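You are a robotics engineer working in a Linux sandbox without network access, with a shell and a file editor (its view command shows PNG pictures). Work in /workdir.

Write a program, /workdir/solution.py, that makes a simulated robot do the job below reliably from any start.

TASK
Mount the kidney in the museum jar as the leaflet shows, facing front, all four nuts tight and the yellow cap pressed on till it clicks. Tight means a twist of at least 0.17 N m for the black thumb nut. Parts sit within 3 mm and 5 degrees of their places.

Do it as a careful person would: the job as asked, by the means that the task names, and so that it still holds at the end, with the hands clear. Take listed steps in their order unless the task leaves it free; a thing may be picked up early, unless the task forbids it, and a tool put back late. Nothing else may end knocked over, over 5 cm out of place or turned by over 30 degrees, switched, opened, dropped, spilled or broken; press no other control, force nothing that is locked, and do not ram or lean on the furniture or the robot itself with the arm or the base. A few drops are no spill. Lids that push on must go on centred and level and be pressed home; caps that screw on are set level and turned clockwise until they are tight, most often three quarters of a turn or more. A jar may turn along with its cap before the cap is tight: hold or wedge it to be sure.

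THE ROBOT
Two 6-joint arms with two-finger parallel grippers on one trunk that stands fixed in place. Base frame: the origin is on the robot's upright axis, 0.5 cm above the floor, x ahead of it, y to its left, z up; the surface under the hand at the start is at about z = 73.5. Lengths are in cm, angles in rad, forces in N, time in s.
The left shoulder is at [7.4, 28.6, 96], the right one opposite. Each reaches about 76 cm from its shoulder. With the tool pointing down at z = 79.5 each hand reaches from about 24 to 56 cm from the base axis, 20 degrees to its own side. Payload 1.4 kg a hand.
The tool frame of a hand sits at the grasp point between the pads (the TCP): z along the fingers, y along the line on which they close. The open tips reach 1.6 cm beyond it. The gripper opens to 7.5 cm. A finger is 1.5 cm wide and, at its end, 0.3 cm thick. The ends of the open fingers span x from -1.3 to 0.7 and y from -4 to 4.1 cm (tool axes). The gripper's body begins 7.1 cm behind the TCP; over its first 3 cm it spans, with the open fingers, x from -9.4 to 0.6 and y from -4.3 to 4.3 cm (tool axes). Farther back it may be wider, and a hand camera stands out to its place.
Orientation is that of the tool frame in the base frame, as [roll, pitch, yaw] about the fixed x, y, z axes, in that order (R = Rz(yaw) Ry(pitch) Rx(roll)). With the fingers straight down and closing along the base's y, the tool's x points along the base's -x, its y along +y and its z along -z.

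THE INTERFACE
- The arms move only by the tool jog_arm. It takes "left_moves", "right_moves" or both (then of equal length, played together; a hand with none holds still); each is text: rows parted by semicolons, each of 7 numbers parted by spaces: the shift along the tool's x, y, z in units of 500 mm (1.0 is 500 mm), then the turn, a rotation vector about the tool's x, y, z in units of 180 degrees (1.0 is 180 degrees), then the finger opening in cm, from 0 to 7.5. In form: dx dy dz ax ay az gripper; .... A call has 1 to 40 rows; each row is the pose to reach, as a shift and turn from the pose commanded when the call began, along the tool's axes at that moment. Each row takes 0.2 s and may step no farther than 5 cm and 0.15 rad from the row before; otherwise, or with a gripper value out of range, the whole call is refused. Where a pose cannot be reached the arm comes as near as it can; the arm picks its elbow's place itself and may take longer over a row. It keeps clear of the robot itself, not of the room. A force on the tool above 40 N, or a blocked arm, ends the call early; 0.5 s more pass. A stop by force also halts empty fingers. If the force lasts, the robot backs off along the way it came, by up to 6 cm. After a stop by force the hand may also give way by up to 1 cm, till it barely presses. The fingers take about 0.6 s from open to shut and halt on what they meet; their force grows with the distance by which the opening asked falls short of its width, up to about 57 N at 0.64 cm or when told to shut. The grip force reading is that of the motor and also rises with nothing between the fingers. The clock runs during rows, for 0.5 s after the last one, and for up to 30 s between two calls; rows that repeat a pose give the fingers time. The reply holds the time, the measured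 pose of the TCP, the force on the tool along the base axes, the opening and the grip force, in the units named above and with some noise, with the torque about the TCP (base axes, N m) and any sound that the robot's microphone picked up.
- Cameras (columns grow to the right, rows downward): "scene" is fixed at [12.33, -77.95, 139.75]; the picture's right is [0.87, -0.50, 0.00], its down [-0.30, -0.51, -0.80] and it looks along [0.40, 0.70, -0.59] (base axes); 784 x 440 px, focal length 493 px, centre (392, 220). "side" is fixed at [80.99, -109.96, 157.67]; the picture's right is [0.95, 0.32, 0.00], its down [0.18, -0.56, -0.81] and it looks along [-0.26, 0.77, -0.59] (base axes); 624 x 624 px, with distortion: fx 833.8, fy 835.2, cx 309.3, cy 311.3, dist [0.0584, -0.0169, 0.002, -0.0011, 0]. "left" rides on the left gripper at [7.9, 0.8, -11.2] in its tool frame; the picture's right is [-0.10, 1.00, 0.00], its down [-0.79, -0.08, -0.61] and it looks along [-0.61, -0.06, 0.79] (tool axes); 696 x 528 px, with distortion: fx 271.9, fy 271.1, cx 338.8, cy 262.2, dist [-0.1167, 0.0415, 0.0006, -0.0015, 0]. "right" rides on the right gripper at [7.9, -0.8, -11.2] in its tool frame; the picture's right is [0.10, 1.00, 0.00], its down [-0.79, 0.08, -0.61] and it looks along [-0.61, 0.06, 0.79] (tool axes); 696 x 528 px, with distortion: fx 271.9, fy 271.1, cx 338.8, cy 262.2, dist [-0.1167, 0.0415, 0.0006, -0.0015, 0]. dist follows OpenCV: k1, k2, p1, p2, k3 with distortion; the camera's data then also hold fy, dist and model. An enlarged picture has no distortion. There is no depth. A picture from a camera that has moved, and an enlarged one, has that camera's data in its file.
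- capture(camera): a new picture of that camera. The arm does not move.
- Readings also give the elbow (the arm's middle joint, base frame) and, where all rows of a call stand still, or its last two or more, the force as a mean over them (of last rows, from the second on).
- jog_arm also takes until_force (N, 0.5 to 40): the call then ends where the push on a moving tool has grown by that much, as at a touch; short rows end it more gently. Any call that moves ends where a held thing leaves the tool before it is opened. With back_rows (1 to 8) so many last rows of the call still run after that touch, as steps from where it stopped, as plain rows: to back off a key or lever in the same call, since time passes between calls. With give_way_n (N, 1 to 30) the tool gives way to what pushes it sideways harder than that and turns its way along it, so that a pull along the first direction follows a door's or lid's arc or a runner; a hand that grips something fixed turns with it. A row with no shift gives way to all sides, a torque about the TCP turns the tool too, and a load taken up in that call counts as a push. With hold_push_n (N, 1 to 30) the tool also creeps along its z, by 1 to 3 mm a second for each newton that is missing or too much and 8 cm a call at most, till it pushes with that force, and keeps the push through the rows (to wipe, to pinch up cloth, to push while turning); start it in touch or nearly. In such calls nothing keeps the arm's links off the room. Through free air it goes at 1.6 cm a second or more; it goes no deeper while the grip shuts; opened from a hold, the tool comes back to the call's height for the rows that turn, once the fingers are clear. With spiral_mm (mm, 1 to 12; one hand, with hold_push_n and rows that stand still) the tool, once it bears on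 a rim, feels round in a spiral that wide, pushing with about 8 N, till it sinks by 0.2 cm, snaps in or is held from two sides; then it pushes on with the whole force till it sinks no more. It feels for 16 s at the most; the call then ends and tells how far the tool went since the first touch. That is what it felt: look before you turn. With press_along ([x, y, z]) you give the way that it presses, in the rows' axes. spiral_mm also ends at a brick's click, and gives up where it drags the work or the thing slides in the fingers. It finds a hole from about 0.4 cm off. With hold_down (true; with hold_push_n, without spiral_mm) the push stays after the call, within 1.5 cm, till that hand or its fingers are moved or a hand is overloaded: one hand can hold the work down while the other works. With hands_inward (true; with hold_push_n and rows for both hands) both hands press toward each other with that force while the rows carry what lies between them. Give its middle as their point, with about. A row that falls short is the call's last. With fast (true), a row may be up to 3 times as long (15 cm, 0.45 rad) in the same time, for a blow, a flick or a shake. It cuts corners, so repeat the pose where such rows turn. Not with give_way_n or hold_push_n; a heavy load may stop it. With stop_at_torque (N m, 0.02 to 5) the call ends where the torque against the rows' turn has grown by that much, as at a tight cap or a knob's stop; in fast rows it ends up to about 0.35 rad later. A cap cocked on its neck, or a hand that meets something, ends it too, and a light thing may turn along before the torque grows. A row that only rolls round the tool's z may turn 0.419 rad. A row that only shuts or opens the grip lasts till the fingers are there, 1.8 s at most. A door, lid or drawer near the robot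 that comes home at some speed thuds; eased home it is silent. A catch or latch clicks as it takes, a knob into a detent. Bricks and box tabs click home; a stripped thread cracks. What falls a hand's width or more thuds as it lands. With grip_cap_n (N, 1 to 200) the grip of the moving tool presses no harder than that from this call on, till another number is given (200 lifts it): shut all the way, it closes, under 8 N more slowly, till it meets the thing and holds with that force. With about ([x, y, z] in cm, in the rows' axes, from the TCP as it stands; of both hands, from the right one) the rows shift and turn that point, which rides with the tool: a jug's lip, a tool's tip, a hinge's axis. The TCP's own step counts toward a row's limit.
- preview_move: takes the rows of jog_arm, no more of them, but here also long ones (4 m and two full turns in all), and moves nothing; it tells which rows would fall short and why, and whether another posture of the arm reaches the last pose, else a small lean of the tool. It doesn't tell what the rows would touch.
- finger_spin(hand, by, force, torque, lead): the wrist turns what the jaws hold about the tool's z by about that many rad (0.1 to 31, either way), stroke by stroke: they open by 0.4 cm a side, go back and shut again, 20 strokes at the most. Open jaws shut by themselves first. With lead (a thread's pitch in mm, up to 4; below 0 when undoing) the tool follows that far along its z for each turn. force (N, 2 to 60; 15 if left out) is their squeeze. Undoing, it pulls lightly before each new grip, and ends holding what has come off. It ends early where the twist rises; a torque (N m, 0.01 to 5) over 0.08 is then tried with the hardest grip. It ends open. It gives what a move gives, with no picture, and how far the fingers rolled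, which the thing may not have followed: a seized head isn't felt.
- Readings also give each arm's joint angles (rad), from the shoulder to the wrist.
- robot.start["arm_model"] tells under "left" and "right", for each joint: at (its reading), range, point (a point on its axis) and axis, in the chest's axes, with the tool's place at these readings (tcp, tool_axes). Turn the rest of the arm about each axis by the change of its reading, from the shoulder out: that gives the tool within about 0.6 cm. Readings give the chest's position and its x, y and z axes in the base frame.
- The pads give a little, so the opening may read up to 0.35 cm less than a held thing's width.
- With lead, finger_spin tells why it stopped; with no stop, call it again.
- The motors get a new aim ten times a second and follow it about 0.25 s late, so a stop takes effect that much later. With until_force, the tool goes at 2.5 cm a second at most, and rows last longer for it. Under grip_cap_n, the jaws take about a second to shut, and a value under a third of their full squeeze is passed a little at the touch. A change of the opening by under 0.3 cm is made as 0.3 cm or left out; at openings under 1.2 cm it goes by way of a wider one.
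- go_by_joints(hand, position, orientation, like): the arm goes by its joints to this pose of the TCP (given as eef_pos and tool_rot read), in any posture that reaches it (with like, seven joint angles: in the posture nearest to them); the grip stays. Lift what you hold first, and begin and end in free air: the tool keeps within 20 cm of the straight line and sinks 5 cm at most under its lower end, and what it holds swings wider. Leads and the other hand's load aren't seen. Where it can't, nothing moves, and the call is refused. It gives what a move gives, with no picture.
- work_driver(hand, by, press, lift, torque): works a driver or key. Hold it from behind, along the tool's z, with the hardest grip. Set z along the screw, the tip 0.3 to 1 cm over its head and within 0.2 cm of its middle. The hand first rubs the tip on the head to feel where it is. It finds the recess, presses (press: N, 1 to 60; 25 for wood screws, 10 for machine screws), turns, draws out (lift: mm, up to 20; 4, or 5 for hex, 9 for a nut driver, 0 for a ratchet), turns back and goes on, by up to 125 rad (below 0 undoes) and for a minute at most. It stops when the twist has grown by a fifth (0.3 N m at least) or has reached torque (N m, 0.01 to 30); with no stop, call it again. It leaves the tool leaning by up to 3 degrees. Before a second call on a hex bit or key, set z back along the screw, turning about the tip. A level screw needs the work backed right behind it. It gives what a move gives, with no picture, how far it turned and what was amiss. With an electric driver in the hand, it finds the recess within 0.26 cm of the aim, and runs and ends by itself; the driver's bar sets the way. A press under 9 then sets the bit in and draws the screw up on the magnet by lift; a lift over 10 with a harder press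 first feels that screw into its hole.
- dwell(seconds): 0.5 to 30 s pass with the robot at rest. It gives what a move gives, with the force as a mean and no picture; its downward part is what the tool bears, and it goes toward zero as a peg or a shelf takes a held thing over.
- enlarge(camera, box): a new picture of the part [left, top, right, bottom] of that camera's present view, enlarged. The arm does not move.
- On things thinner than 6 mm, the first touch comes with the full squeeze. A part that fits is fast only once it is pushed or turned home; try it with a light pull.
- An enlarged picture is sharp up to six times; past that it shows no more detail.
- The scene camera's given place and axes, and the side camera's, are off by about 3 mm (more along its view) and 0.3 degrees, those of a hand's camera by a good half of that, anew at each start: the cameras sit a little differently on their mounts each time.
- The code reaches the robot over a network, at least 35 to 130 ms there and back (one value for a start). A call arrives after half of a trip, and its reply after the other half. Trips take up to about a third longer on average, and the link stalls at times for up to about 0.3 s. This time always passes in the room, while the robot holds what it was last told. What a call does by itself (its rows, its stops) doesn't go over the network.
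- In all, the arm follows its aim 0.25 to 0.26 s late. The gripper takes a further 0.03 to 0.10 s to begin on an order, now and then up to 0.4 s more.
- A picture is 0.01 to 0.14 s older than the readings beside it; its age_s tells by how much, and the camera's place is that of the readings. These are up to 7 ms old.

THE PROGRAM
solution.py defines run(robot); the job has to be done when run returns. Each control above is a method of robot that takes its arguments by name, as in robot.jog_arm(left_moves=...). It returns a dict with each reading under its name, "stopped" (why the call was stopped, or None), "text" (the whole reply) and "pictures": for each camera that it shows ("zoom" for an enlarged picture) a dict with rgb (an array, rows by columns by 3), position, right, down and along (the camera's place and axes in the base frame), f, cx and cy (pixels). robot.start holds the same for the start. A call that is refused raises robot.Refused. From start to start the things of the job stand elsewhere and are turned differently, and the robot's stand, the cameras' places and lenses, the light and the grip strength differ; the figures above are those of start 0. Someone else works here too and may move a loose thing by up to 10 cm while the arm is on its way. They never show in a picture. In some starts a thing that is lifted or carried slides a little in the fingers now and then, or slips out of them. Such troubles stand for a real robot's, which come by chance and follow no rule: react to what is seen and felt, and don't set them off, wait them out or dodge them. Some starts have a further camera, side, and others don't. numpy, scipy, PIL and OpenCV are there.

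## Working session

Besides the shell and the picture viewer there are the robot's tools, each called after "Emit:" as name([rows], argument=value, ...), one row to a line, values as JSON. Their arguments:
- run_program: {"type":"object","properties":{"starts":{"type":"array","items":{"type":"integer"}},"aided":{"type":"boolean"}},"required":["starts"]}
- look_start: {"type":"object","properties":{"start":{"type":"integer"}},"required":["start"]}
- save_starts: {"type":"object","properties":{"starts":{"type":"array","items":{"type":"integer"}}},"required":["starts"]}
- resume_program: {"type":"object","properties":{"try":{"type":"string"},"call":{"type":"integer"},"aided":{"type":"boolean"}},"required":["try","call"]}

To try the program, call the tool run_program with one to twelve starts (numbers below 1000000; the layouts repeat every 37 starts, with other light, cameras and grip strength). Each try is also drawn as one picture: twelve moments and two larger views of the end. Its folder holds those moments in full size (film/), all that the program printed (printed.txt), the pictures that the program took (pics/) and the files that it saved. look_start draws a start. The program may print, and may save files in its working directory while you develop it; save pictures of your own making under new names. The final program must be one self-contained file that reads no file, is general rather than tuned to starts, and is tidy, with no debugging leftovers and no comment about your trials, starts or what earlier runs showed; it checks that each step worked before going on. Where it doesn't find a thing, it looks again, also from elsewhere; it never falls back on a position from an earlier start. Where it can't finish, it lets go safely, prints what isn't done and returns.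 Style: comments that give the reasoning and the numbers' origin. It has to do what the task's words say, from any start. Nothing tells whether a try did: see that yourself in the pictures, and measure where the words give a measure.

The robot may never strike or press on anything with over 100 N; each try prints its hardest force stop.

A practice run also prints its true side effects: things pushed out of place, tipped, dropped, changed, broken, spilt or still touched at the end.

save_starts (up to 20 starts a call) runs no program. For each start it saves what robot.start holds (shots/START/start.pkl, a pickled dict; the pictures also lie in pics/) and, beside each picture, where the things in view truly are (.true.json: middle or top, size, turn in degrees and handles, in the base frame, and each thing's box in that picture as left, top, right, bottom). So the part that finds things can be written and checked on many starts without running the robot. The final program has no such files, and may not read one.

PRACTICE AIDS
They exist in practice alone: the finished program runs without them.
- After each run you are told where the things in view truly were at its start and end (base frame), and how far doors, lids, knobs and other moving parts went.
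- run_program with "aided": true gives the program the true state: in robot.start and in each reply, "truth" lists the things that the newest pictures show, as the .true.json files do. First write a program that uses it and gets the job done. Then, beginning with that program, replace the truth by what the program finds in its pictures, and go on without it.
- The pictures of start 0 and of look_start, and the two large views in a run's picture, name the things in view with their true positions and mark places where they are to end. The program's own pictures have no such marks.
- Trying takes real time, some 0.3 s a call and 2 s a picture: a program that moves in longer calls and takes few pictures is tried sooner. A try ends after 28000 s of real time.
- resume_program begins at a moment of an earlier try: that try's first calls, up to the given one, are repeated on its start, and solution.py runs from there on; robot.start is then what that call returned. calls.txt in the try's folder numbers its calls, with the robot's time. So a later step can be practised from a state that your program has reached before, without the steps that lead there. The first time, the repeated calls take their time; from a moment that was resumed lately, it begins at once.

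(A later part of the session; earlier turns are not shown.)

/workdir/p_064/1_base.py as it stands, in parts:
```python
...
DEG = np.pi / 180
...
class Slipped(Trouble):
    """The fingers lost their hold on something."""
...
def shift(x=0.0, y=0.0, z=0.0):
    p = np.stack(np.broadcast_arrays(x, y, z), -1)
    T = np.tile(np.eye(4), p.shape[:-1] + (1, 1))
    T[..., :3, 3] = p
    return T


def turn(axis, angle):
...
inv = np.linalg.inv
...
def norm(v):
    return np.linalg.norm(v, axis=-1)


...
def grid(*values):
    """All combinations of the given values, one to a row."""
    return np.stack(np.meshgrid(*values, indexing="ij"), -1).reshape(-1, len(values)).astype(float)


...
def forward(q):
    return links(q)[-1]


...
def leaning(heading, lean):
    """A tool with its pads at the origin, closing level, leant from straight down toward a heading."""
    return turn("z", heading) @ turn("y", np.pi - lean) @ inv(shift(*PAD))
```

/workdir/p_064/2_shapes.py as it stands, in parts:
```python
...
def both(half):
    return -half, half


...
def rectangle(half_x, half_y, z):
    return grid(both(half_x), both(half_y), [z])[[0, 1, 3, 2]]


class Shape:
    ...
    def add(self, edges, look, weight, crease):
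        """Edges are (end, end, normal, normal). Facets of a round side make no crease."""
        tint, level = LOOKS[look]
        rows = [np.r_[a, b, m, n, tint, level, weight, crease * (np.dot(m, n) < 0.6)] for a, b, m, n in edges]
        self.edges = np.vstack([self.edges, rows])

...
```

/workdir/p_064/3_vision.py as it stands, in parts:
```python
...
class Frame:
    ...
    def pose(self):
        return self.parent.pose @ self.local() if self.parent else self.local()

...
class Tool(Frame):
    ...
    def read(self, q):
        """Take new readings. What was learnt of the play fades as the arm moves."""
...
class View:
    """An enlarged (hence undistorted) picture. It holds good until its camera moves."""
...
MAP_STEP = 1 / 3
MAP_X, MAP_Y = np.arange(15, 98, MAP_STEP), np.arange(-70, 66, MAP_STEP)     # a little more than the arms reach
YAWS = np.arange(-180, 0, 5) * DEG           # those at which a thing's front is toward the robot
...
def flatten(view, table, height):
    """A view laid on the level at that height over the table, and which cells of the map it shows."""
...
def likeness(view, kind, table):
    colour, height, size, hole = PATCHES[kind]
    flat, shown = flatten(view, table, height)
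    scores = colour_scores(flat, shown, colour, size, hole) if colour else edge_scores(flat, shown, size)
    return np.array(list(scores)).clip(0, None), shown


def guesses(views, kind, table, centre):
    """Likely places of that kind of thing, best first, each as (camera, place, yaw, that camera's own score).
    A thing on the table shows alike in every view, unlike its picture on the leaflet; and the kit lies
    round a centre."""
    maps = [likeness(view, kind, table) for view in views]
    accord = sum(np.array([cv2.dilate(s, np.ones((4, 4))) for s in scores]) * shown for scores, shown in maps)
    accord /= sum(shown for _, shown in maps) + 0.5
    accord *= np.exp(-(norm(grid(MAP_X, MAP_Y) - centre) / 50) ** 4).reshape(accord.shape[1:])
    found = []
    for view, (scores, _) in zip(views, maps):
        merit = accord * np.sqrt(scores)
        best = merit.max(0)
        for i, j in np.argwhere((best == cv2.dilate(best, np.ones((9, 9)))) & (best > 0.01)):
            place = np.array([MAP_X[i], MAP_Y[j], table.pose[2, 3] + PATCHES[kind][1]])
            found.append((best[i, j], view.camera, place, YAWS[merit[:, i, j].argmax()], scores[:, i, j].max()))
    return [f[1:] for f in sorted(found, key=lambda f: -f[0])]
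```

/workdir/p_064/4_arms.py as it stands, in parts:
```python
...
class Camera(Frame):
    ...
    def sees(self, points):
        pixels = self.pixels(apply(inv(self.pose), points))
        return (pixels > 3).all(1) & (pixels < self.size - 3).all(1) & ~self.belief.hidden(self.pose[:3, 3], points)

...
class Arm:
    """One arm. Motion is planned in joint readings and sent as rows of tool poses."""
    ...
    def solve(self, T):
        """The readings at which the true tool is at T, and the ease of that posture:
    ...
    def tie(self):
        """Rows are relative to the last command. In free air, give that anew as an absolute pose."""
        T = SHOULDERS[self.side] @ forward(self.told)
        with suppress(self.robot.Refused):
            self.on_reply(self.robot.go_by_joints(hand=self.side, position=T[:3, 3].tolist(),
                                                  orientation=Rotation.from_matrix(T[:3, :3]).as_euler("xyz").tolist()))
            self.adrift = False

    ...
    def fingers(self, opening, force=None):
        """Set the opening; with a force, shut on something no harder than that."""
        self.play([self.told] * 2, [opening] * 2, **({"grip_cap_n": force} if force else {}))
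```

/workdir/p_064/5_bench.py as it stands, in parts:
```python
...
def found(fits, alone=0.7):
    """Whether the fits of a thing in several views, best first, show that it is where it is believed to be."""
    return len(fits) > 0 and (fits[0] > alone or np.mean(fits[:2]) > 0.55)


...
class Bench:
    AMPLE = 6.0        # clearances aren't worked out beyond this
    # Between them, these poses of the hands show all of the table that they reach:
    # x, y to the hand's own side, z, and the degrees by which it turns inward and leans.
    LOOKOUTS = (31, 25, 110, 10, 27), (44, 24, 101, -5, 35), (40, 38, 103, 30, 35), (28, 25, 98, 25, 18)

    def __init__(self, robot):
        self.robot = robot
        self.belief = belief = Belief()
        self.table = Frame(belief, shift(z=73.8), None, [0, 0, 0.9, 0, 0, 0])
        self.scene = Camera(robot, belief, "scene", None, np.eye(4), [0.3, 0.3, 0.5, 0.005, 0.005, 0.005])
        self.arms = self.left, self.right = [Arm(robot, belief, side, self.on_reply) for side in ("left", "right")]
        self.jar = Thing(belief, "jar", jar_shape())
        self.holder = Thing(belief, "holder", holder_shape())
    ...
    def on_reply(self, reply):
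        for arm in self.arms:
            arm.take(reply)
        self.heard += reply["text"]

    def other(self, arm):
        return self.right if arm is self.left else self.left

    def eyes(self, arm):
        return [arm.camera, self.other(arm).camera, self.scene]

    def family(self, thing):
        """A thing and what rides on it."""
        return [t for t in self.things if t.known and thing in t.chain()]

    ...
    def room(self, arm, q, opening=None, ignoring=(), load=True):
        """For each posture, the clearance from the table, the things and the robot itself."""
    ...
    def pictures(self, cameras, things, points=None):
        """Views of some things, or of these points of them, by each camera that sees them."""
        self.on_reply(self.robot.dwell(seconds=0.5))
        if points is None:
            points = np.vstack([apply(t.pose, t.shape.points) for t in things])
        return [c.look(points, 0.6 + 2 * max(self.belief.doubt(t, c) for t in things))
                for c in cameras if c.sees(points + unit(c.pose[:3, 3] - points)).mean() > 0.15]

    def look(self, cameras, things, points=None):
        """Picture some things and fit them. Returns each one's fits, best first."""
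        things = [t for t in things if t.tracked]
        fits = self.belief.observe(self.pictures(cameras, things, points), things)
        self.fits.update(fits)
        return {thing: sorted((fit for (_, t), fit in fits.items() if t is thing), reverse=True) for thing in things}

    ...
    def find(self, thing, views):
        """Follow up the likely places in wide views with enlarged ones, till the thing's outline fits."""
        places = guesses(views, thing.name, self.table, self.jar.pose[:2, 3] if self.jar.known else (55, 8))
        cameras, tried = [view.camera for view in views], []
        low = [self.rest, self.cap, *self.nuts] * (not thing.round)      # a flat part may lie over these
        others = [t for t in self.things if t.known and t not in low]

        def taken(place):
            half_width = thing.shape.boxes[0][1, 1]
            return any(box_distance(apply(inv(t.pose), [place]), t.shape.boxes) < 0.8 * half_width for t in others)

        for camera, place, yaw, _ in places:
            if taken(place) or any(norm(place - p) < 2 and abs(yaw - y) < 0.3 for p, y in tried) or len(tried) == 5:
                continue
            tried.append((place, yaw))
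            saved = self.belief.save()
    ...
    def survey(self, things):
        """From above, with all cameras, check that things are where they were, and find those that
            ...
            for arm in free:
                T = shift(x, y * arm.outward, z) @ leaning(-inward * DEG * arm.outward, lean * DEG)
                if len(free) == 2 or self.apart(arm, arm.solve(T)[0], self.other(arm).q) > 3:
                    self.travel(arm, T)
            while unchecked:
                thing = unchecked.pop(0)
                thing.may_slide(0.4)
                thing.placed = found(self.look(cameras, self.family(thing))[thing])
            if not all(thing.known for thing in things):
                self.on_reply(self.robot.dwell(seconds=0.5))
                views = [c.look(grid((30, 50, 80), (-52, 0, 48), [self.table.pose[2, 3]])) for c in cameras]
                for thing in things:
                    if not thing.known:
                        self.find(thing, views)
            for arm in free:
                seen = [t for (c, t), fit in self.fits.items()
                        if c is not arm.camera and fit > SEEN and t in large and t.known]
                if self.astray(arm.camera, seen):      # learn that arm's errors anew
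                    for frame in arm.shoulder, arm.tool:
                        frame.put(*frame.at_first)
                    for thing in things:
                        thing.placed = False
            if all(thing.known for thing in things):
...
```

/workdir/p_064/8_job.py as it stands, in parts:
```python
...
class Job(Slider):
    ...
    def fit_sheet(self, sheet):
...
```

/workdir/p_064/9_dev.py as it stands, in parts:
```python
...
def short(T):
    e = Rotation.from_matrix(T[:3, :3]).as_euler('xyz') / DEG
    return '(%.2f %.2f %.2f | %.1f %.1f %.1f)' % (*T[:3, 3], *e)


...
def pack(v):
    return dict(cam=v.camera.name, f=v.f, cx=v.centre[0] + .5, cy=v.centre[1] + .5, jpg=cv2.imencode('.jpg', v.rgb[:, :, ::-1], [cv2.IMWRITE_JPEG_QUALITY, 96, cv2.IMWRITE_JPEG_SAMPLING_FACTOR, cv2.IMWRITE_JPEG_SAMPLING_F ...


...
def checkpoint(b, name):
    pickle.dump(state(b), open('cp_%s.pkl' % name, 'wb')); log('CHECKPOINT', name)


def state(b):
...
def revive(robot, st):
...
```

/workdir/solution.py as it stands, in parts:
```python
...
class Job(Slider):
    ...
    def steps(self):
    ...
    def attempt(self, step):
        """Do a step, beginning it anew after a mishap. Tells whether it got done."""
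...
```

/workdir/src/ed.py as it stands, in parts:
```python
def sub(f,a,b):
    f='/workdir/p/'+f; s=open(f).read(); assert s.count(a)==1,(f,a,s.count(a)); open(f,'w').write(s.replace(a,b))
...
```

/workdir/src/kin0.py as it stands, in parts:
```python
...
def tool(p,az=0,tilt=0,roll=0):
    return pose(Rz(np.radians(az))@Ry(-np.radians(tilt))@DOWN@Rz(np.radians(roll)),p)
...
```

```bash
cd /workdir && cat m; for r in 047_start89 058_start96 064_start140 065_start147; do ls runs/$r/pics | tail -2; grep -n "left the tool" runs/$r/calls.txt | cut -c1-120; done; head -5 runs/065_start147/calls.txt | cut -c1-200; for r in 047.89 058.96 064.140; do echo; d=$(ls -d runs/${r/./*_start}); grep -B7 -m1 "TROUBLE.*left the tool" $d/log.txt | sed 's/  */ /g' | cut -c1-230; done
```

```text
#!/usr/bin/env python3
import sys,glob,cv2,numpy as np
# usage: m run cols width pattern...
run=glob.glob('/workdir/runs/'+sys.argv[1].replace('.','*_start')if'.'in sys.argv[1] else '/workdir/runs/%s_*'%sys.argv[1])[0]
cols,w=int(sys.argv[2]),int(sys.argv[3]); fs=[f for p in sys.argv[4:] for f in sorted(glob.glob(run+'/'+p+'*')) if f.endswith(('jpg','png'))]
h=int(w*524/696); o=[]
for f in fs:
    im=cv2.imread(f)
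    if f.endswith(('_l.jpg','_r.jpg')): im=im[::-1,::-1]
    s=min(w/im.shape[1],h/im.shape[0]); im=cv2.resize(im,None,fx=s,fy=s,interpolation=cv2.INTER_AREA)[:h,:w]
    c=np.zeros((h,w,3),np.uint8); c[:im.shape[0],:im.shape[1]]=im; cv2.putText(c,f.split('/')[-1][:-4],(4,16),0,0.5,(0,255,255),1); o.append(c)
while len(o)%cols: o.append(o[0]*0)
cv2.imwrite('/workdir/v/m.jpg',np.vstack([np.hstack(o[i:i+cols]) for i in range(0,len(o),cols)]),[cv2.IMWRITE_JPEG_QUALITY,90])
376_zoom.json
376_zoom.png
333_zoom.json
333_zoom.png
216_zoom.json
216_zoom.png
300_zoom.json
300_zoom.png
1 0.2 s enlarge
2 0.3 s enlarge
3 2.3 s jog_arm
4 4.0 s jog_arm
5 5.1 s dwell

[161 257s] ===== STEP 3 the kidney mount in the front groove clock 165.2 MB 219
[161 257s] CHECKPOINT 03
[161 257s] grip left 3.289635216727312 (-4.28 0.00 10.96 | 180.0 75.0 180.0)
[169 264s] o028 0.2s l:0.90/0.72 holder (72.41 17.53 0.00 | 0.0 -0.0 -52.2) d0.05; kidney (-0.00 -2.38 0.78 | 1.8 0.0 0.0) d0.00
[174 267s] o029 0.2s l:0.88/0.68 holder (72.40 17.52 0.00 | 0.0 -0.0 -52.1) d0.02; kidney (-0.00 -2.38 0.78 | 1.8 0.0 0.0) d0.00
[178 269s] shut 0.43
[182 276s] < jog_arm stopped in row 5 (left hand): the held thing left the tool; the commanded pose is now the measured one ['stopped in row 5 (left hand): the held thing left the tool; the commanded pose is now the measured one']
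[182 276s] TROUBLE the left arm stopped in row 5 (left hand): the held thing left the tool; the commanded pose is now the measured one

[126 259s] ===== STEP 3 the kidney mount in the front groove clock 138.0 MB 220
[126 259s] CHECKPOINT 03
[126 259s] grip left 2.751525953634022 (-4.29 0.00 10.91 | 180.0 78.0 180.0)
[131 265s] o021 0.6s l:0.84/0.75 holder (63.85 20.16 -0.00 | 0.0 -0.0 -60.2) d0.04; kidney (-0.00 -2.40 0.78 | 1.7 -0.0 0.1) d0.00
[135 269s] o022 1.0s l:0.85/0.56 holder (63.83 20.15 -0.00 | 0.0 -0.0 -60.3) d0.02; kidney (-0.00 -2.40 0.78 | 1.7 -0.0 0.1) d0.00
[140 273s] shut 0.43
[144 280s] < jog_arm stopped in row 6 (left hand): the held thing left the tool; the commanded pose is now the measured one ['stopped in row 6 (left hand): the held thing left the tool; the commanded pose is now the measured one']
[144 280s] TROUBLE the left arm stopped in row 6 (left hand): the held thing left the tool; the commanded pose is now the measured one

[87 233s] o015 1.7s l:0.83/0.91/0.80 r:0.79/0.78/0.64 s:0.78/0.93/0.75 holder (56.84 15.29 -0.00 | 0.0 -0.0 -82.2) d0.49; blue p (-0.01 3.61 0.78 | 0.1 0.0 0.0) d0.01; kidney (0.00 -2.39 0.78 | 1.7 -0.0 0.1) d0.00
[87 234s] plan holder 1.7011836396401643 1.907081570576012 False
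[87 234s] grip left 1.2601875945979593 (3.32 0.00 10.96 | 180.0 75.0 180.0)
[94 246s] o016 3.0s l:0.79/0.82/0.48 holder (57.01 15.26 0.00 | 0.0 -0.0 -82.3) d0.17; blue p (-0.01 3.61 0.78 | 0.0 0.0 0.0) d0.00; kidney (0.00 -2.39 0.78 | 1.7 -0.0 0.1) d0.00
[99 250s] o017 1.0s l:0.77/0.93/0.38 holder (57.08 15.24 0.00 | 0.0 -0.0 -82.3) d0.08; blue p (-0.01 3.61 0.78 | 0.1 0.0 0.0) d0.00; kidney (0.00 -2.39 0.78 | 1.7 -0.0 0.1) d0.00
[108 256s] shut 0.42
[110 261s] < jog_arm stopped in row 4 (left hand): the held thing left the tool; the commanded pose is now the measured one ['stopped in row 4 (left hand): the held thing left the tool; the commanded pose is now the measured one']
[110 261s] TROUBLE the left arm stopped in row 4 (left hand): the held thing left the tool; the commanded pose is now the measured one
```

```bash
cd /workdir && python - <<'E'
import cv2,glob,numpy as np,json
rows=[]
for r in '047_start89 058_start96 064_start140 065_start147'.split():
    fs=sorted(glob.glob(f'runs/{r}/pics/*_zoom.png'))
    print(r,len(fs))
    # last survey: pictures of the holder are the 4th-6th of last 12 or so
    o=[]
    for f in fs[-30:]:
        im=cv2.imread(f); o.append(cv2.resize(im,(200,150)))
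    rows.append(np.vstack([np.hstack(o[i:i+10]) for i in (10,20)]))
cv2.imwrite('v/m.jpg',np.vstack(rows))
E
```

```text
047_start89 173
058_start96 163
064_start140 93
065_start147 106
```

View /workdir/v/m.jpg

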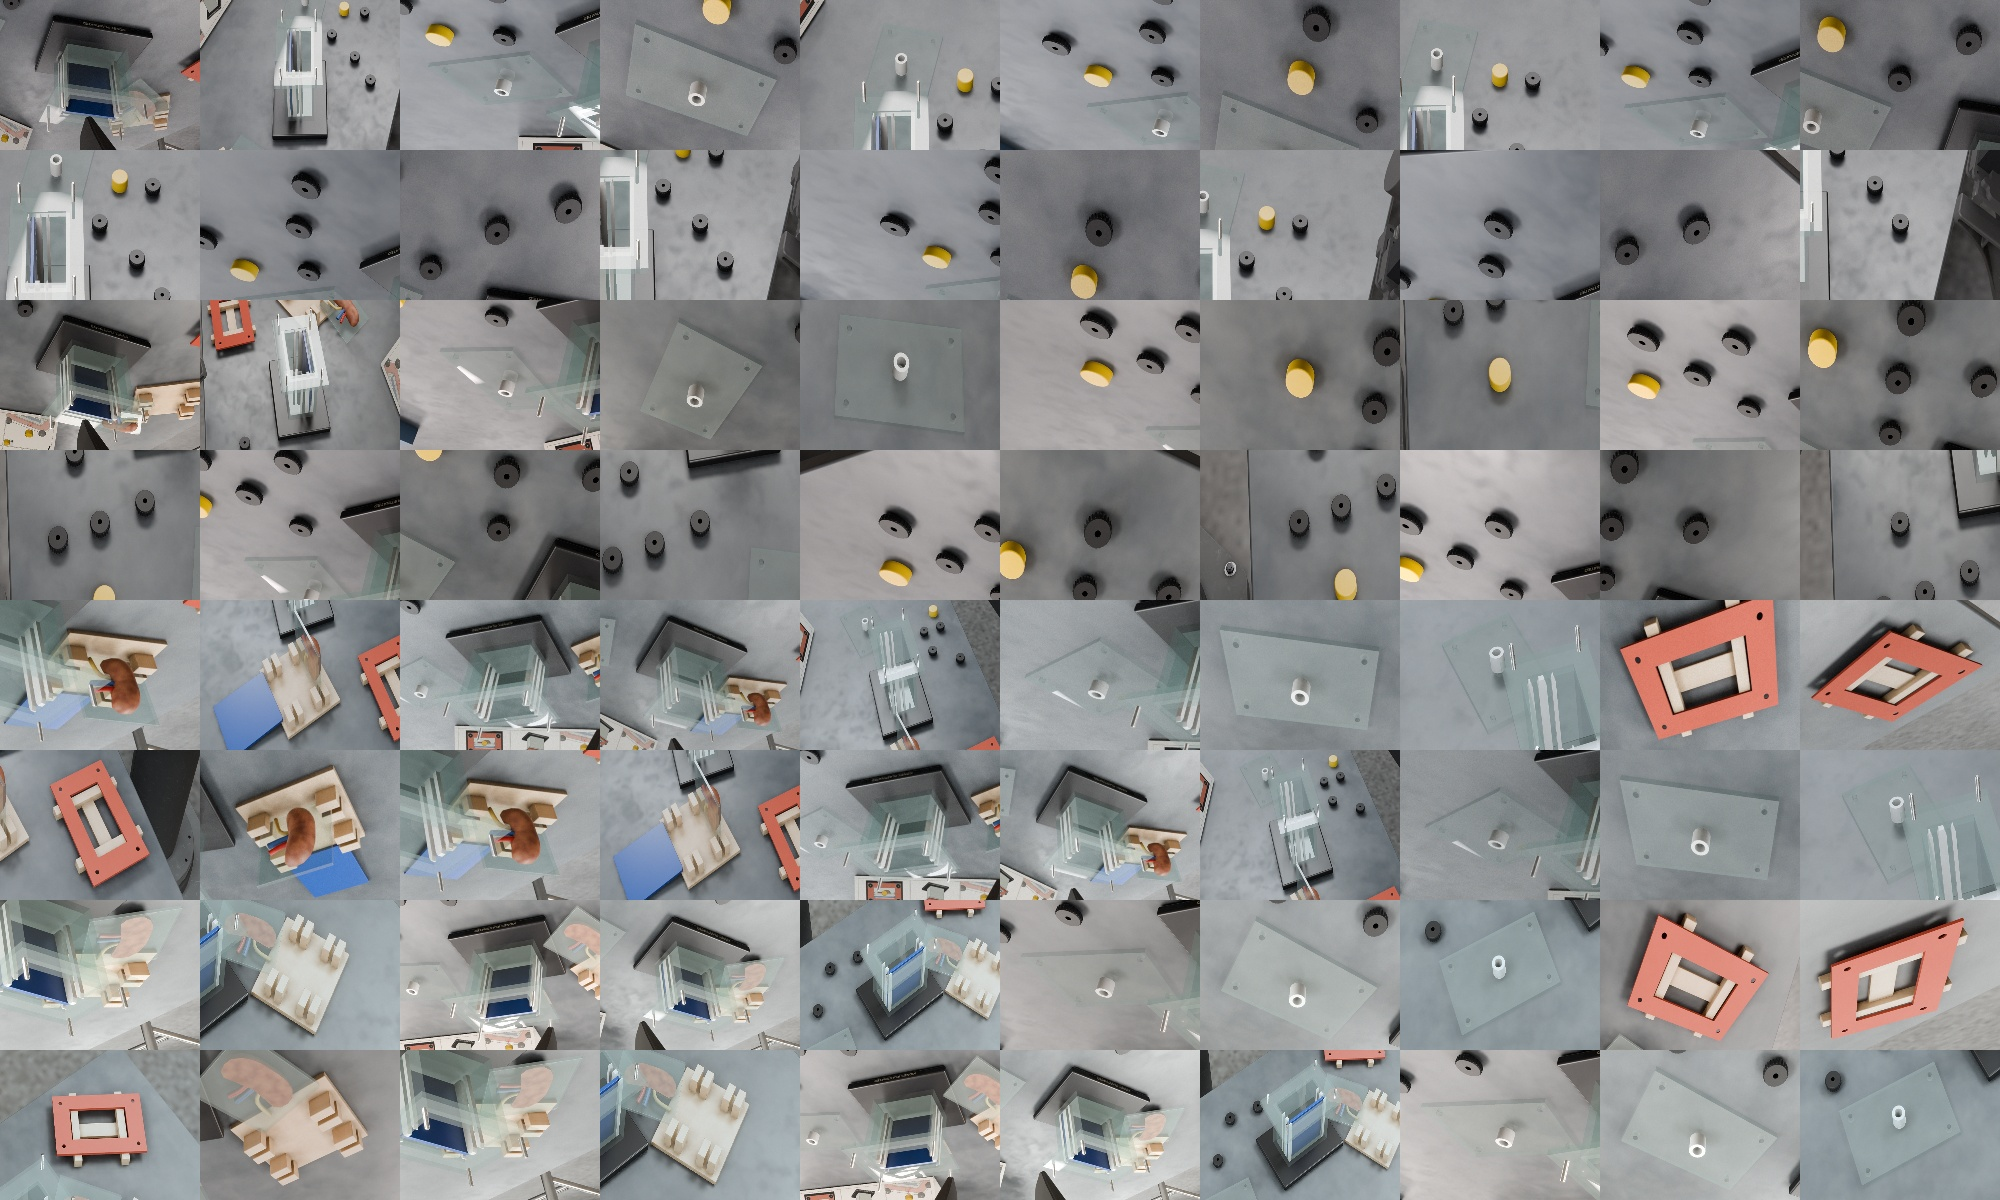

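```bash
cd /workdir && cp solution.py solution_065.py && cat > t9.py <<'E'
import warnings; warnings.simplefilter('ignore')
def run(robot):
    b = Job(robot)
    for i in 0, 1, 5, 6:
        DEV['step'] = i - 1
        if not b.attempt(list(b.steps())[i][1]): print('FAILED', i); break
E
./mk t9.py; cat /tmp/h.py; rm -rf runs/0[0-3]*/pics; df -h . | tail -1
```

```text
import sys,glob,warnings,os; warnings.simplefilter('ignore')
os.chdir('/tmp')
exec(''.join(open(f).read() for f in sorted(glob.glob('/workdir/p/[1-9]*.py'))))
/dev/vda        252G   25G   57G  31% /
```

Emit:
run_program(starts=[144])

```text
start 144: the program ran to its end; ended at 173 s after 152 calls; force stops 0; side effects: none; picture: runs/066_start144/film.png
truly, at the start (base frame, cm): blue backing plate middle [61.5, 0.9, 81.2], turned -116.0 degrees; kidney mount middle [55.1, 4.0, 81.2], turned -116.0 degrees; red fibre gasket middle [40.4, 13.0, 76.4], turned -103.0 degrees; clear jar lid middle [49.8, -50.0, 76.2], turned 48.0 degrees; black thumb nut middle [31.3, -30.0, 75.5], turned 47.0 degrees; black thumb nut middle [29.7, -35.7, 75.5], turned -35.0 degrees; black thumb nut middle [39.4, -31.7, 75.5], turned -7.0 degrees; black thumb nut middle [52.2, -33.5, 75.5], turned -2.0 degrees; yellow filler cap middle [37.7, -46.9, 75.6], turned 109.0 degrees; gasket rest middle [40.4, 13.0, 75.5], turned -103.0 degrees; museum jar middle [49.8, -16.8, 83.2], turned -100.0 degrees
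truly, at the end (base frame, cm): blue backing plate middle [61.5, 0.9, 81.2], turned -116.0 degrees; kidney mount middle [55.1, 4.0, 81.2], turned -116.0 degrees; red fibre gasket middle [49.8, -16.8, 89.0], turned -100.0 degrees; clear jar lid middle [49.9, -16.8, 90.6], turned 80.0 degrees; black thumb nut middle [31.3, -30.0, 75.5], turned 47.0 degrees; black thumb nut middle [29.7, -35.7, 75.5], turned -35.0 degrees; black thumb nut middle [39.4, -31.7, 75.5], turned -7.0 degrees; black thumb nut middle [52.2, -33.5, 75.5], turned -2.0 degrees; yellow filler cap middle [37.7, -46.9, 75.6], turned 109.0 degrees; museum jar middle [49.8, -16.8, 83.2], turned -100.0 degrees; plate holder middle [58.3, 2.5, 76.5], turned -116.0 degrees; gasket rest middle [40.4, 13.0, 75.5], turned -103.0 degrees; leaflet middle [77.7, -41.6, 88.1], turned -111.0 degrees
```

```bash
cd /workdir && awk '$2>330 && $2<400' runs/065_start144/calls.txt | grep -v enlarge | head -40; ls runs/066_start144/*.pkl | grep cp; cat > t9.py <<'E'
import warnings; warnings.simplefilter('ignore')
def run(robot):
    b = revive(robot, '/workdir/runs/066_start144/cp_05.pkl')
    b.on_reply(b.robot.dwell(seconds=0.5))
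    for a in b.arms: a.told = a.q; a.opening = round(a.width, 1); a.tie()
    try: b.survey([b.lid])
    except Trouble as e: print(e)
E
./mk t9.py
```

```text
278 330.5 s dwell
282 336.4 s dwell
283 339.5 s jog_arm
284 343.0 s jog_arm
285 344.1 s dwell
289 346.2 s dwell
293 348.4 s dwell
297 353.4 s dwell
301 359.0 s dwell
305 364.1 s dwell
308 367.8 s dwell
312 372.8 s dwell
315 375.9 s dwell
318 379.9 s jog_arm
319 381.8 s jog_arm
320 382.9 s dwell
324 387.7 s dwell
327 390.8 s dwell
330 394.0 s dwell
332 395.6 s dwell
runs/066_start144/cp_05.pkl
runs/066_start144/cp_06.pkl
```

Emit:
resume_program(try="065_start144", call=284)

```text
start 144: the program ran to its end; ended at 468 s after 102 calls; force stops 0; side effects: none; picture: runs/067_start144/film.png
truly, at the start (base frame, cm): blue backing plate middle [61.5, 0.9, 81.2], turned -116.0 degrees; kidney mount middle [55.1, 4.0, 81.2], turned -116.0 degrees; red fibre gasket middle [40.4, 13.0, 76.4], turned -103.0 degrees; clear jar lid middle [49.8, -50.0, 76.2], turned 48.0 degrees; black thumb nut middle [31.3, -30.0, 75.5], turned 47.0 degrees; black thumb nut middle [29.7, -35.7, 75.5], turned -35.0 degrees; black thumb nut middle [39.4, -31.7, 75.5], turned -7.0 degrees; black thumb nut middle [52.2, -33.5, 75.5], turned -2.0 degrees; yellow filler cap middle [37.7, -46.9, 75.6], turned 109.0 degrees; gasket rest middle [40.4, 13.0, 75.5], turned -103.0 degrees; museum jar middle [49.8, -16.8, 83.2], turned -100.0 degrees
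truly, at the end (base frame, cm): blue backing plate middle [51.1, -16.9, 82.6], turned -89.0 degrees; kidney mount middle [48.5, -16.8, 82.6], turned -88.0 degrees; red fibre gasket middle [49.0, -16.9, 89.0], turned -89.0 degrees; clear jar lid middle [47.1, -59.1, 76.2], turned 39.0 degrees; black thumb nut middle [31.3, -30.0, 75.5], turned 47.0 degrees; black thumb nut middle [29.7, -35.7, 75.5], turned -35.0 degrees; black thumb nut middle [39.4, -31.7, 75.5], turned -7.0 degrees; black thumb nut middle [52.2, -33.5, 75.5], turned -2.0 degrees; yellow filler cap middle [37.7, -46.9, 75.6], turned 109.0 degrees; gasket rest middle [40.4, 13.0, 75.5], turned -103.0 degrees; museum jar middle [49.1, -16.8, 83.2], turned -89.0 degrees; plate holder middle [58.2, 2.5, 76.5], turned -116.0 degrees
I can't find the lid
```

```bash
cd /workdir && ./L 067.144 '.' 'xxx' 200 | head -50
```

```text
[54 240s] o011 3.4s l:0.03 r:-0.01 s:-0.00 lid (50.56 -49.83 0.00 | 0.0 0.0 -131.3) d0.00
[58 248s] guess 3.8s lid r(73 -54 0.64) r(70 -53 0.66) s(79 -28 0.34) r(36 -0 0.25) l(63 -39 0.40) r(77 -42 0.47) r(34 -3 0.32)
[62 256s] o012 3.6s l:-0.02 r:0.05 s:-0.02 lid (71.00 -54.70 0.00 | 0.0 0.0 -25.0) d0.00
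[66 264s] o013 3.5s l:-0.07 r:-0.00 s:0.02 lid (68.91 -52.39 0.00 | 0.0 0.0 -25.0) d0.00
[70 271s] o014 3.2s l:0.04 r:-0.08 s:-0.03 lid (78.52 -27.63 0.00 | 0.0 0.0 -120.0) d0.00
[73 277s] o015 1.7s l:-0.03 r:-0.06 lid (36.72 0.22 0.00 | 0.0 0.0 -40.0) d0.00
[77 283s] o016 3.4s l:0.51 r:-0.04 s:-0.00 lid (61.81 -37.68 0.00 | 0.0 0.0 -88.8) d1.90
[83 293s] guess 3.3s lid r(71 -54 0.72) s(36 -9 0.27) s(36 -12 0.26) s(79 -28 0.34) s(28 -23 0.26) s(32 -15 0.25) l(83 -26 0.40)
[86 298s] o017 1.7s r:-0.06 s:0.00 lid (70.54 -51.71 0.00 | 0.0 0.0 -30.0) d0.00
[88 301s] o018 0.4s s:-0.02 lid (36.09 -9.53 0.00 | 0.0 0.0 -20.0) d0.00
[90 303s] o019 0.3s s:-0.03 lid (36.11 -10.51 0.00 | 0.0 0.0 -25.0) d0.00
[94 308s] o020 3.5s l:-0.04 r:0.01 s:-0.10 lid (80.74 -27.51 0.00 | 0.0 0.0 -120.0) d0.00
[96 312s] o021 0.3s s:-0.01 lid (30.50 -22.72 0.00 | 0.0 0.0 -60.0) d0.00
[102 321s] guess 3.4s lid r(74 -54 0.52) r(70 -52 0.58) l(46 -52 0.37) r(78 -38 0.43) s(79 -28 0.35) r(78 -40 0.43) s(26 -20 0.23)
[106 329s] o022 3.6s l:0.04 r:0.51 s:-0.05 lid (71.94 -55.20 0.00 | 0.0 0.0 -19.9) d0.84
[110 337s] o023 3.5s l:-0.10 r:0.50 s:0.09 lid (71.88 -54.85 0.00 | 0.0 0.0 -19.7) d4.04
[114 344s] o024 3.4s l:-0.04 r:-0.07 s:0.02 lid (50.47 -49.22 0.00 | 0.0 0.0 -85.0) d0.00
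[118 352s] o025 3.6s l:-0.13 r:-0.03 s:-0.05 lid (75.42 -37.48 0.00 | 0.0 0.0 -20.0) d0.00
[122 359s] o026 3.3s l:-0.08 r:-0.07 s:-0.08 lid (80.92 -27.49 0.00 | 0.0 0.0 -120.0) d0.00
[128 370s] guess 3.8s lid r(73 -54 0.77) r(33 -22 0.41) s(86 -13 0.35) s(32 -15 0.30) r(32 -16 0.28) r(69 -52 0.47) l(47 -60 0.37)
[132 378s] o027 3.3s l:-0.01 r:0.44 s:0.05 lid (70.91 -53.31 0.00 | 0.0 -0.0 -20.9) d0.61
[136 385s] o028 3.8s l:-0.02 r:-0.09 s:-0.03 lid (33.56 -20.64 0.00 | 0.0 0.0 -180.0) d0.00
[139 390s] o029 1.3s l:-0.05 s:-0.04 lid (85.89 -12.76 0.00 | 0.0 0.0 -120.0) d0.00
[143 397s] o030 3.7s l:-0.01 r:-0.10 s:0.01 lid (31.94 -15.44 0.00 | 0.0 0.0 -100.0) d0.00
[147 405s] o031 3.3s l:-0.04 r:-0.12 s:-0.00 lid (69.30 -51.71 0.00 | 0.0 0.0 -20.0) d0.00
[147 405s] TROUBLE I can't find the lid
```

```bash
cd /workdir && cat > /tmp/g.py <<'E'
exec(open('/tmp/h.py').read())
class Fake:
    start=None; Refused=Exception
def load(f):
    st,views,kind=pickle.load(open(f,'rb'))
    b=revive(Fake(),st); cams={c.name:c for c in b.eyes(b.left)}
    return b,[View(dict(rgb=cv2.imdecode(v['jpg'],1)[:,:,::-1],f=v['f'],cx=v['cx'],cy=v['cy']),cams[v['cam']]) for v in views],kind
E
cat > /tmp/a.py <<'E'
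exec(open('/tmp/g.py').read())
rows=[]
for n in (1,3):
  b,views,kind=load('/workdir/runs/067_start144/g%02d_lid.pkl'%n); o=[]
  for v in views:
    flat,shown=flatten(v,b.table,0.7); s,_=likeness(v,'lid',b.table)
    i,j=int((47.5-15)*3),int((-59+70)*3); print(v.camera.name,s[:,i-6:i+7,j-6:j+7].max(),shown[i,j])
    o.append(cv2.resize((flat*shown[...,None]*128).clip(0,255).astype(np.uint8)[:,:240,::-1],None,fx=2,fy=2))
  rows.append(np.hstack(o))
cv2.imwrite('/workdir/v/m.jpg',np.vstack(rows))
E
python /tmp/a.py
```

```text
left 0.11945746 True
right 0.2860508 True
scene 0.06933786 False
left 0.19710433 True
right 0.03358095 False
scene 0.07106398 False
```

View /workdir/v/m.jpg

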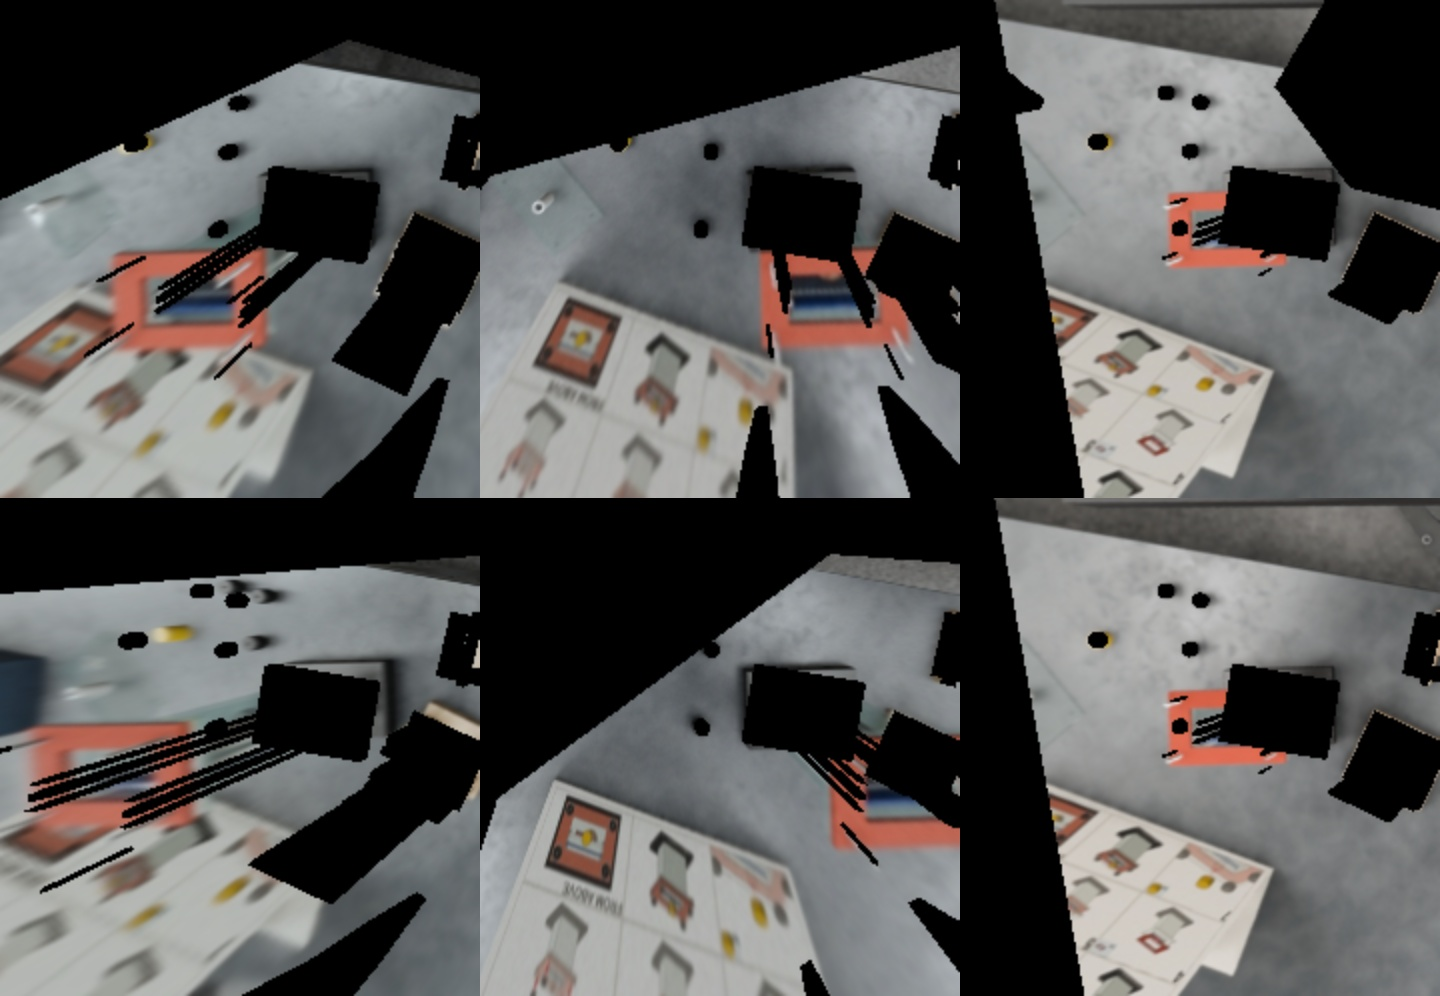

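```bash
cd /workdir && cat src/ed.py && python - <<'E'
import sys; sys.path.insert(0,'src')
from ed import *
sub('3_vision.py','np.arange(-70, 66, MAP_STEP)','np.arange(-75, 70, MAP_STEP)')
sub('3_vision.py','''def guesses(views, kind, table, centre):
    """Likely places of that kind of thing, best first, each as (camera, place, yaw, that camera's own score).
    A thing on the table shows alike in every view, unlike its picture on the leaflet; and the kit lies
    round a centre."""''','''def round_about(centre, radius):
    """A map that is 1 near a place and fades out at about that radius."""
    return np.exp(-(norm(grid(MAP_X, MAP_Y) - centre) / radius) ** 4).reshape(len(MAP_X), len(MAP_Y))


def guesses(views, kind, table, chance):
    """Likely places of that kind of thing, given a map of where it is to be expected: best first, each as
    (camera, place, yaw, that camera's own score). A thing on the table shows alike in every view, unlike
    its picture on the leaflet."""''')
sub('3_vision.py','''    accord /= sum(shown for _, shown in maps) + 0.5
    accord *= np.exp(-(norm(grid(MAP_X, MAP_Y) - centre) / 50) ** 4).reshape(accord.shape[1:])
''','''    accord *= chance / (sum(shown for _, shown in maps) + 0.5)
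''')
sub('5_bench.py','''        """Follow up the likely places in wide views with enlarged ones, till the thing's outline fits."""
        places = guesses(views, thing.name, self.table, self.jar.pose[:2, 3] if self.jar.known else (55, 8))
''','''        """Follow up the likely places in wide views with enlarged ones, till the thing's outline fits.
        The kit lies round the jar; what someone has moved is within 10 cm of where it was."""
        chance = round_about(self.jar.pose[:2, 3] if self.jar.known else (55, 8), 50)
        if thing.parent is self.table:
            chance += 4 * round_about(thing.pose[:2, 3], 13)
        places = guesses(views, thing.name, self.table, chance)
''')
sub('5_bench.py','''            if not all(thing.known for thing in things):
                self.on_reply(self.robot.dwell(seconds=0.5))
                views = [c.look(grid((30, 50, 80), (-52, 0, 48), [self.table.pose[2, 3]])) for c in cameras]
                for thing in things:
                    if not thing.known:
                        self.find(thing, views)
''','''            lost = [thing for thing in things if not thing.known]
            if lost:
                area = [grid((30, 50, 80), (-52, 0, 48), [self.table.pose[2, 3]])]
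                area += [thing.pose[:3, 3] + rectangle(18, 18, 0) for thing in lost if thing.parent is self.table]
                self.on_reply(self.robot.dwell(seconds=0.5))
                views = [camera.look(np.vstack(area)) for camera in cameras]
                for thing in lost:
                    self.find(thing, views)
''')
sub('5_bench.py','''    LOOKOUTS = (31, 25, 110, 10, 27), (44, 24, 101, -5, 35), (40, 38, 103, 30, 35), (28, 25, 98, 25, 18)
''','''    LOOKOUTS = ((31, 25, 110, 10, 27), (44, 24, 101, -5, 35), (40, 38, 103, 30, 35), (28, 25, 98, 25, 18),
                (32, 44, 101, -25, 22))
''')
E
cat > /tmp/a.py <<'E'
exec(open('/tmp/g.py').read())
b,views,kind=load('/workdir/runs/067_start144/g01_lid.pkl')
for x,y,z,inward,lean in b.LOOKOUTS:
    for arm in b.arms:
        T = shift(x, y * arm.outward, z) @ leaning(-inward * DEG * arm.outward, lean * DEG)
        q,e=arm.solve(T); print(e.round(2), b.room(arm,q,ignoring=[b.other(arm)]).round(1),end=' | ')
    print()
arm.tool.read(q)
for x in range(25,80,5): print(x,''.join('#' if s else '.' for s in arm.camera.sees(grid([x],np.arange(-80,20,4),[75.5]))))
E
python /tmp/a.py; ./mk t9.py
```

```text
def sub(f,a,b):
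    f='/workdir/p/'+f; s=open(f).read(); assert s.count(a)==1,(f,a,s.count(a)); open(f,'w').write(s.replace(a,b))
def between(f,a,b,new):
    f='/workdir/p/'+f; s=open(f).read(); i=s.index(a); j=s.index(b,i) if b else len(s); open(f,'w').write(s[:i]+new+s[j:])
1.5 6.0 | 1.27 6.0 | 
7.28 6.0 | 7.0 6.0 | 
4.41 6.0 | 4.14 6.0 | 
4.25 6.0 | 4.01 5.9 | 
4.43 6.0 | 4.16 6.0 | 
25 #######..................
30 ###########..............
35 ##############...........
40 ############.####........
45 ##############...........
50 ##############...........
55 ##############.....#.....
60 ####.###########.##......
65 ###.####.########.##.....
70 #...####.########.###....
75 ...####..##############..
```

```bash
cd /workdir && cat > t9.py <<'E'
import warnings; warnings.simplefilter('ignore')
def run(robot):
    b = revive(robot, '/workdir/runs/066_start144/cp_06.pkl')
    b.on_reply(b.robot.dwell(seconds=0.5))
    for a in b.arms: a.told = a.q; a.opening = round(a.width, 1); a.trim = a.trim * 0; a.tie()
    b.plate.placed = b.mount.placed = False
    b.jar.value = shift(-0.7) @ b.jar.value @ turn('z', 11 * DEG)
    DEV['step'] = 5
    b.survey([b.jar, b.lid]); b.attempt(b.fit_lid)
E
./mk t9.py
```

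```text
(no output)
```

Emit:
resume_program(try="065_start144", call=284)

```text
start 144: the program ran to its end; ended at 442 s after 75 calls; force stops 0; side effects: none; picture: runs/068_start144/film.png
truly, at the start (base frame, cm): blue backing plate middle [61.5, 0.9, 81.2], turned -116.0 degrees; kidney mount middle [55.1, 4.0, 81.2], turned -116.0 degrees; red fibre gasket middle [40.4, 13.0, 76.4], turned -103.0 degrees; clear jar lid middle [49.8, -50.0, 76.2], turned 48.0 degrees; black thumb nut middle [31.3, -30.0, 75.5], turned 47.0 degrees; black thumb nut middle [29.7, -35.7, 75.5], turned -35.0 degrees; black thumb nut middle [39.4, -31.7, 75.5], turned -7.0 degrees; black thumb nut middle [52.2, -33.5, 75.5], turned -2.0 degrees; yellow filler cap middle [37.7, -46.9, 75.6], turned 109.0 degrees; gasket rest middle [40.4, 13.0, 75.5], turned -103.0 degrees; museum jar middle [49.8, -16.8, 83.2], turned -100.0 degrees
truly, at the end (base frame, cm): blue backing plate middle [51.1, -16.9, 82.6], turned -89.0 degrees; kidney mount middle [48.5, -16.8, 82.6], turned -88.0 degrees; red fibre gasket middle [49.0, -16.9, 89.0], turned -89.0 degrees; clear jar lid middle [49.0, -16.8, 90.6], turned 91.0 degrees; black thumb nut middle [31.3, -30.0, 75.5], turned 47.0 degrees; black thumb nut middle [29.7, -35.7, 75.5], turned -35.0 degrees; black thumb nut middle [39.4, -31.7, 75.5], turned -7.0 degrees; black thumb nut middle [52.2, -33.5, 75.5], turned -2.0 degrees; yellow filler cap middle [37.7, -46.9, 75.6], turned 109.0 degrees; museum jar middle [49.1, -16.8, 83.2], turned -89.0 degrees; plate holder middle [58.2, 2.5, 76.5], turned -116.0 degrees; gasket rest middle [40.4, 13.0, 75.5], turned -103.0 degrees; leaflet middle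 [77.7, -41.6, 88.1], turned -111.0 degrees
```

```bash
cd /workdir && ./L 068.144 '.' 'lower|inspect' 170 | head -16
```

```text
[97 11s] o016 1.0s l:0.76/0.93 r:0.77/0.94 s:0.63/0.96 jar (49.32 -16.70 -0.00 | 0.0 0.0 -88.3) d0.07; gasket (-0.07 -0.01 14.02 | -0.0 -0.1 -0.2) d0.03
[101 17s] o017 3.3s l:-0.05 r:-0.01 s:-0.01 lid (50.26 -49.82 -0.00 | 0.0 0.0 -131.4) d0.00
[105 26s] guess 3.9s lid r(50 -56 0.25) s(47 -58 0.28) s(50 -56 0.13) s(53 -55 0.17) s(48 -45 0.16) r(53 -55 0.19) r(49 -45 0.12)
[109 33s] o018 3.5s l:0.03 r:-0.00 s:-0.02 lid (51.52 -55.55 0.00 | 0.0 0.0 -150.0) d0.00
[113 38s] o019 0.5s l:0.82 r:0.89 s:0.91 lid (47.70 -58.98 0.00 | 0.0 0.0 -140.8) d2.08
[113 38s] ===== STEP 6 the lid on the gasket clock 367.0 MB 222
[113 39s] grip right 3.322111731302053 (-0.19 -0.34 2.82 | -180.0 20.0 -120.0)
[119 45s] o020 0.2s r:0.87 lid (47.73 -58.99 0.00 | 0.0 0.0 -140.7) d0.03
[125 50s] o021 0.2s r:0.88 lid (47.73 -59.00 0.00 | 0.0 0.0 -140.7) d0.01
[127 52s] shut 1.89
[139 78s] o022 6.1s r:0.89/0.58/0.90 l:0.75/0.75/0.85 s:0.68/0.54/0.91 lid (0.76 0.01 3.07 | 163.9 -9.9 -120.3) d0.35; jar (49.44 -16.70 -0.00 | 0.0 0.0 -88.4) d0.06; gas
[146 96s] o023 5.7s r:0.87/0.60/0.92 l:0.75/0.77/0.84 s:0.89/0.54/0.93 lid (0.76 0.01 3.07 | 164.0 -9.9 -120.3) d0.00; jar (49.42 -16.67 -0.00 | 0.0 0.0 -88.4) d0.03; gas
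[152 112s] o024 6.3s r:0.88/0.59/0.92 l:0.77/0.78/0.83 s:0.89/0.56/0.92 lid (0.76 0.01 3.07 | 163.9 -9.9 -120.4) d0.00; jar (49.40 -16.66 -0.00 | 0.0 0.0 -88.4) d0.02; ga
[163 132s] o025 2.0s r:0.62/0.93/0.90 l:0.79/0.82/0.88 s:0.63/0.88/0.78 jar (49.40 -16.66 -0.00 | 0.0 0.0 -88.4) d0.01; gasket (-0.04 -0.04 14.03 | 0.0 -0.0 -0.2) d0.00; 
```

```bash
cd /workdir && rm -rf p_068 && cp -r p p_068 && cat > t10.py <<'E'
import warnings; warnings.simplefilter('ignore')
_follow = Arm.follow
RNG = np.random.default_rng(int(time.time() * 1000) % 100000)
DROPPED = set()
def follow(s, corners, pace=4.0):
    if s.held and pace == 2.5 and s.held.name not in DROPPED:
        DROPPED.add(s.held.name)
        c = np.vstack([s.q, np.atleast_2d(corners)])
        fine = np.vstack([np.linspace(a, b, 40) for a, b in zip(c, c[1:])]); P = forward(fine)[:, :3, 3]
        along = np.r_[0, np.cumsum(norm(np.diff(P, axis=0)))]; d = RNG.uniform(2, 10)
        _follow(s, fine[along < d][::3], pace)
        print('drop', s.held.name, round(d, 1), short(inv(DEV['bench'].holder.pose) @ s.held.pose))
        s.fingers(s.width + 1.2); s.fingers(0, 20)
        raise Slipped('test drop')
    return _follow(s, corners, pace)
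Arm.follow = follow
def run(robot):
    b = Job(robot)
    for i in 0, 1:
        b.attempt(list(b.steps())[i][1])
    for k, sheet in enumerate((b.plate, b.mount)):
        try: b.fit_sheet(sheet)
        except Slipped: pass
        arm = [a for a in b.arms if a.held][0]; last = sheet.pose
        checkpoint(b, 'a%d' % k)
        arm.held = None; sheet.placed = False; arm.fingers(4.5)
        b.survey([b.holder])
        area = np.r_[last[:2, 3], b.table.pose[2, 3]] + grid(both(16), both(16), (0, 6))
        views = b.pictures(b.eyes(arm), [b.holder], area)
        pickle.dump((state(b), [pack(v) for v in views], (sheet.name, last)), open('f%d.pkl' % k, 'wb'))
        for v in views: cv2.imwrite('f%d_%s.jpg' % (k, v.camera.name[0]), v.rgb[:, :, ::-1])
        checkpoint(b, 'b%d' % k)
        if not k and not found(b.look(b.eyes(arm), b.family(b.holder))[b.mount]): print('mount upset'); break
E
./mk t10.py
```

```text
(no output)
```

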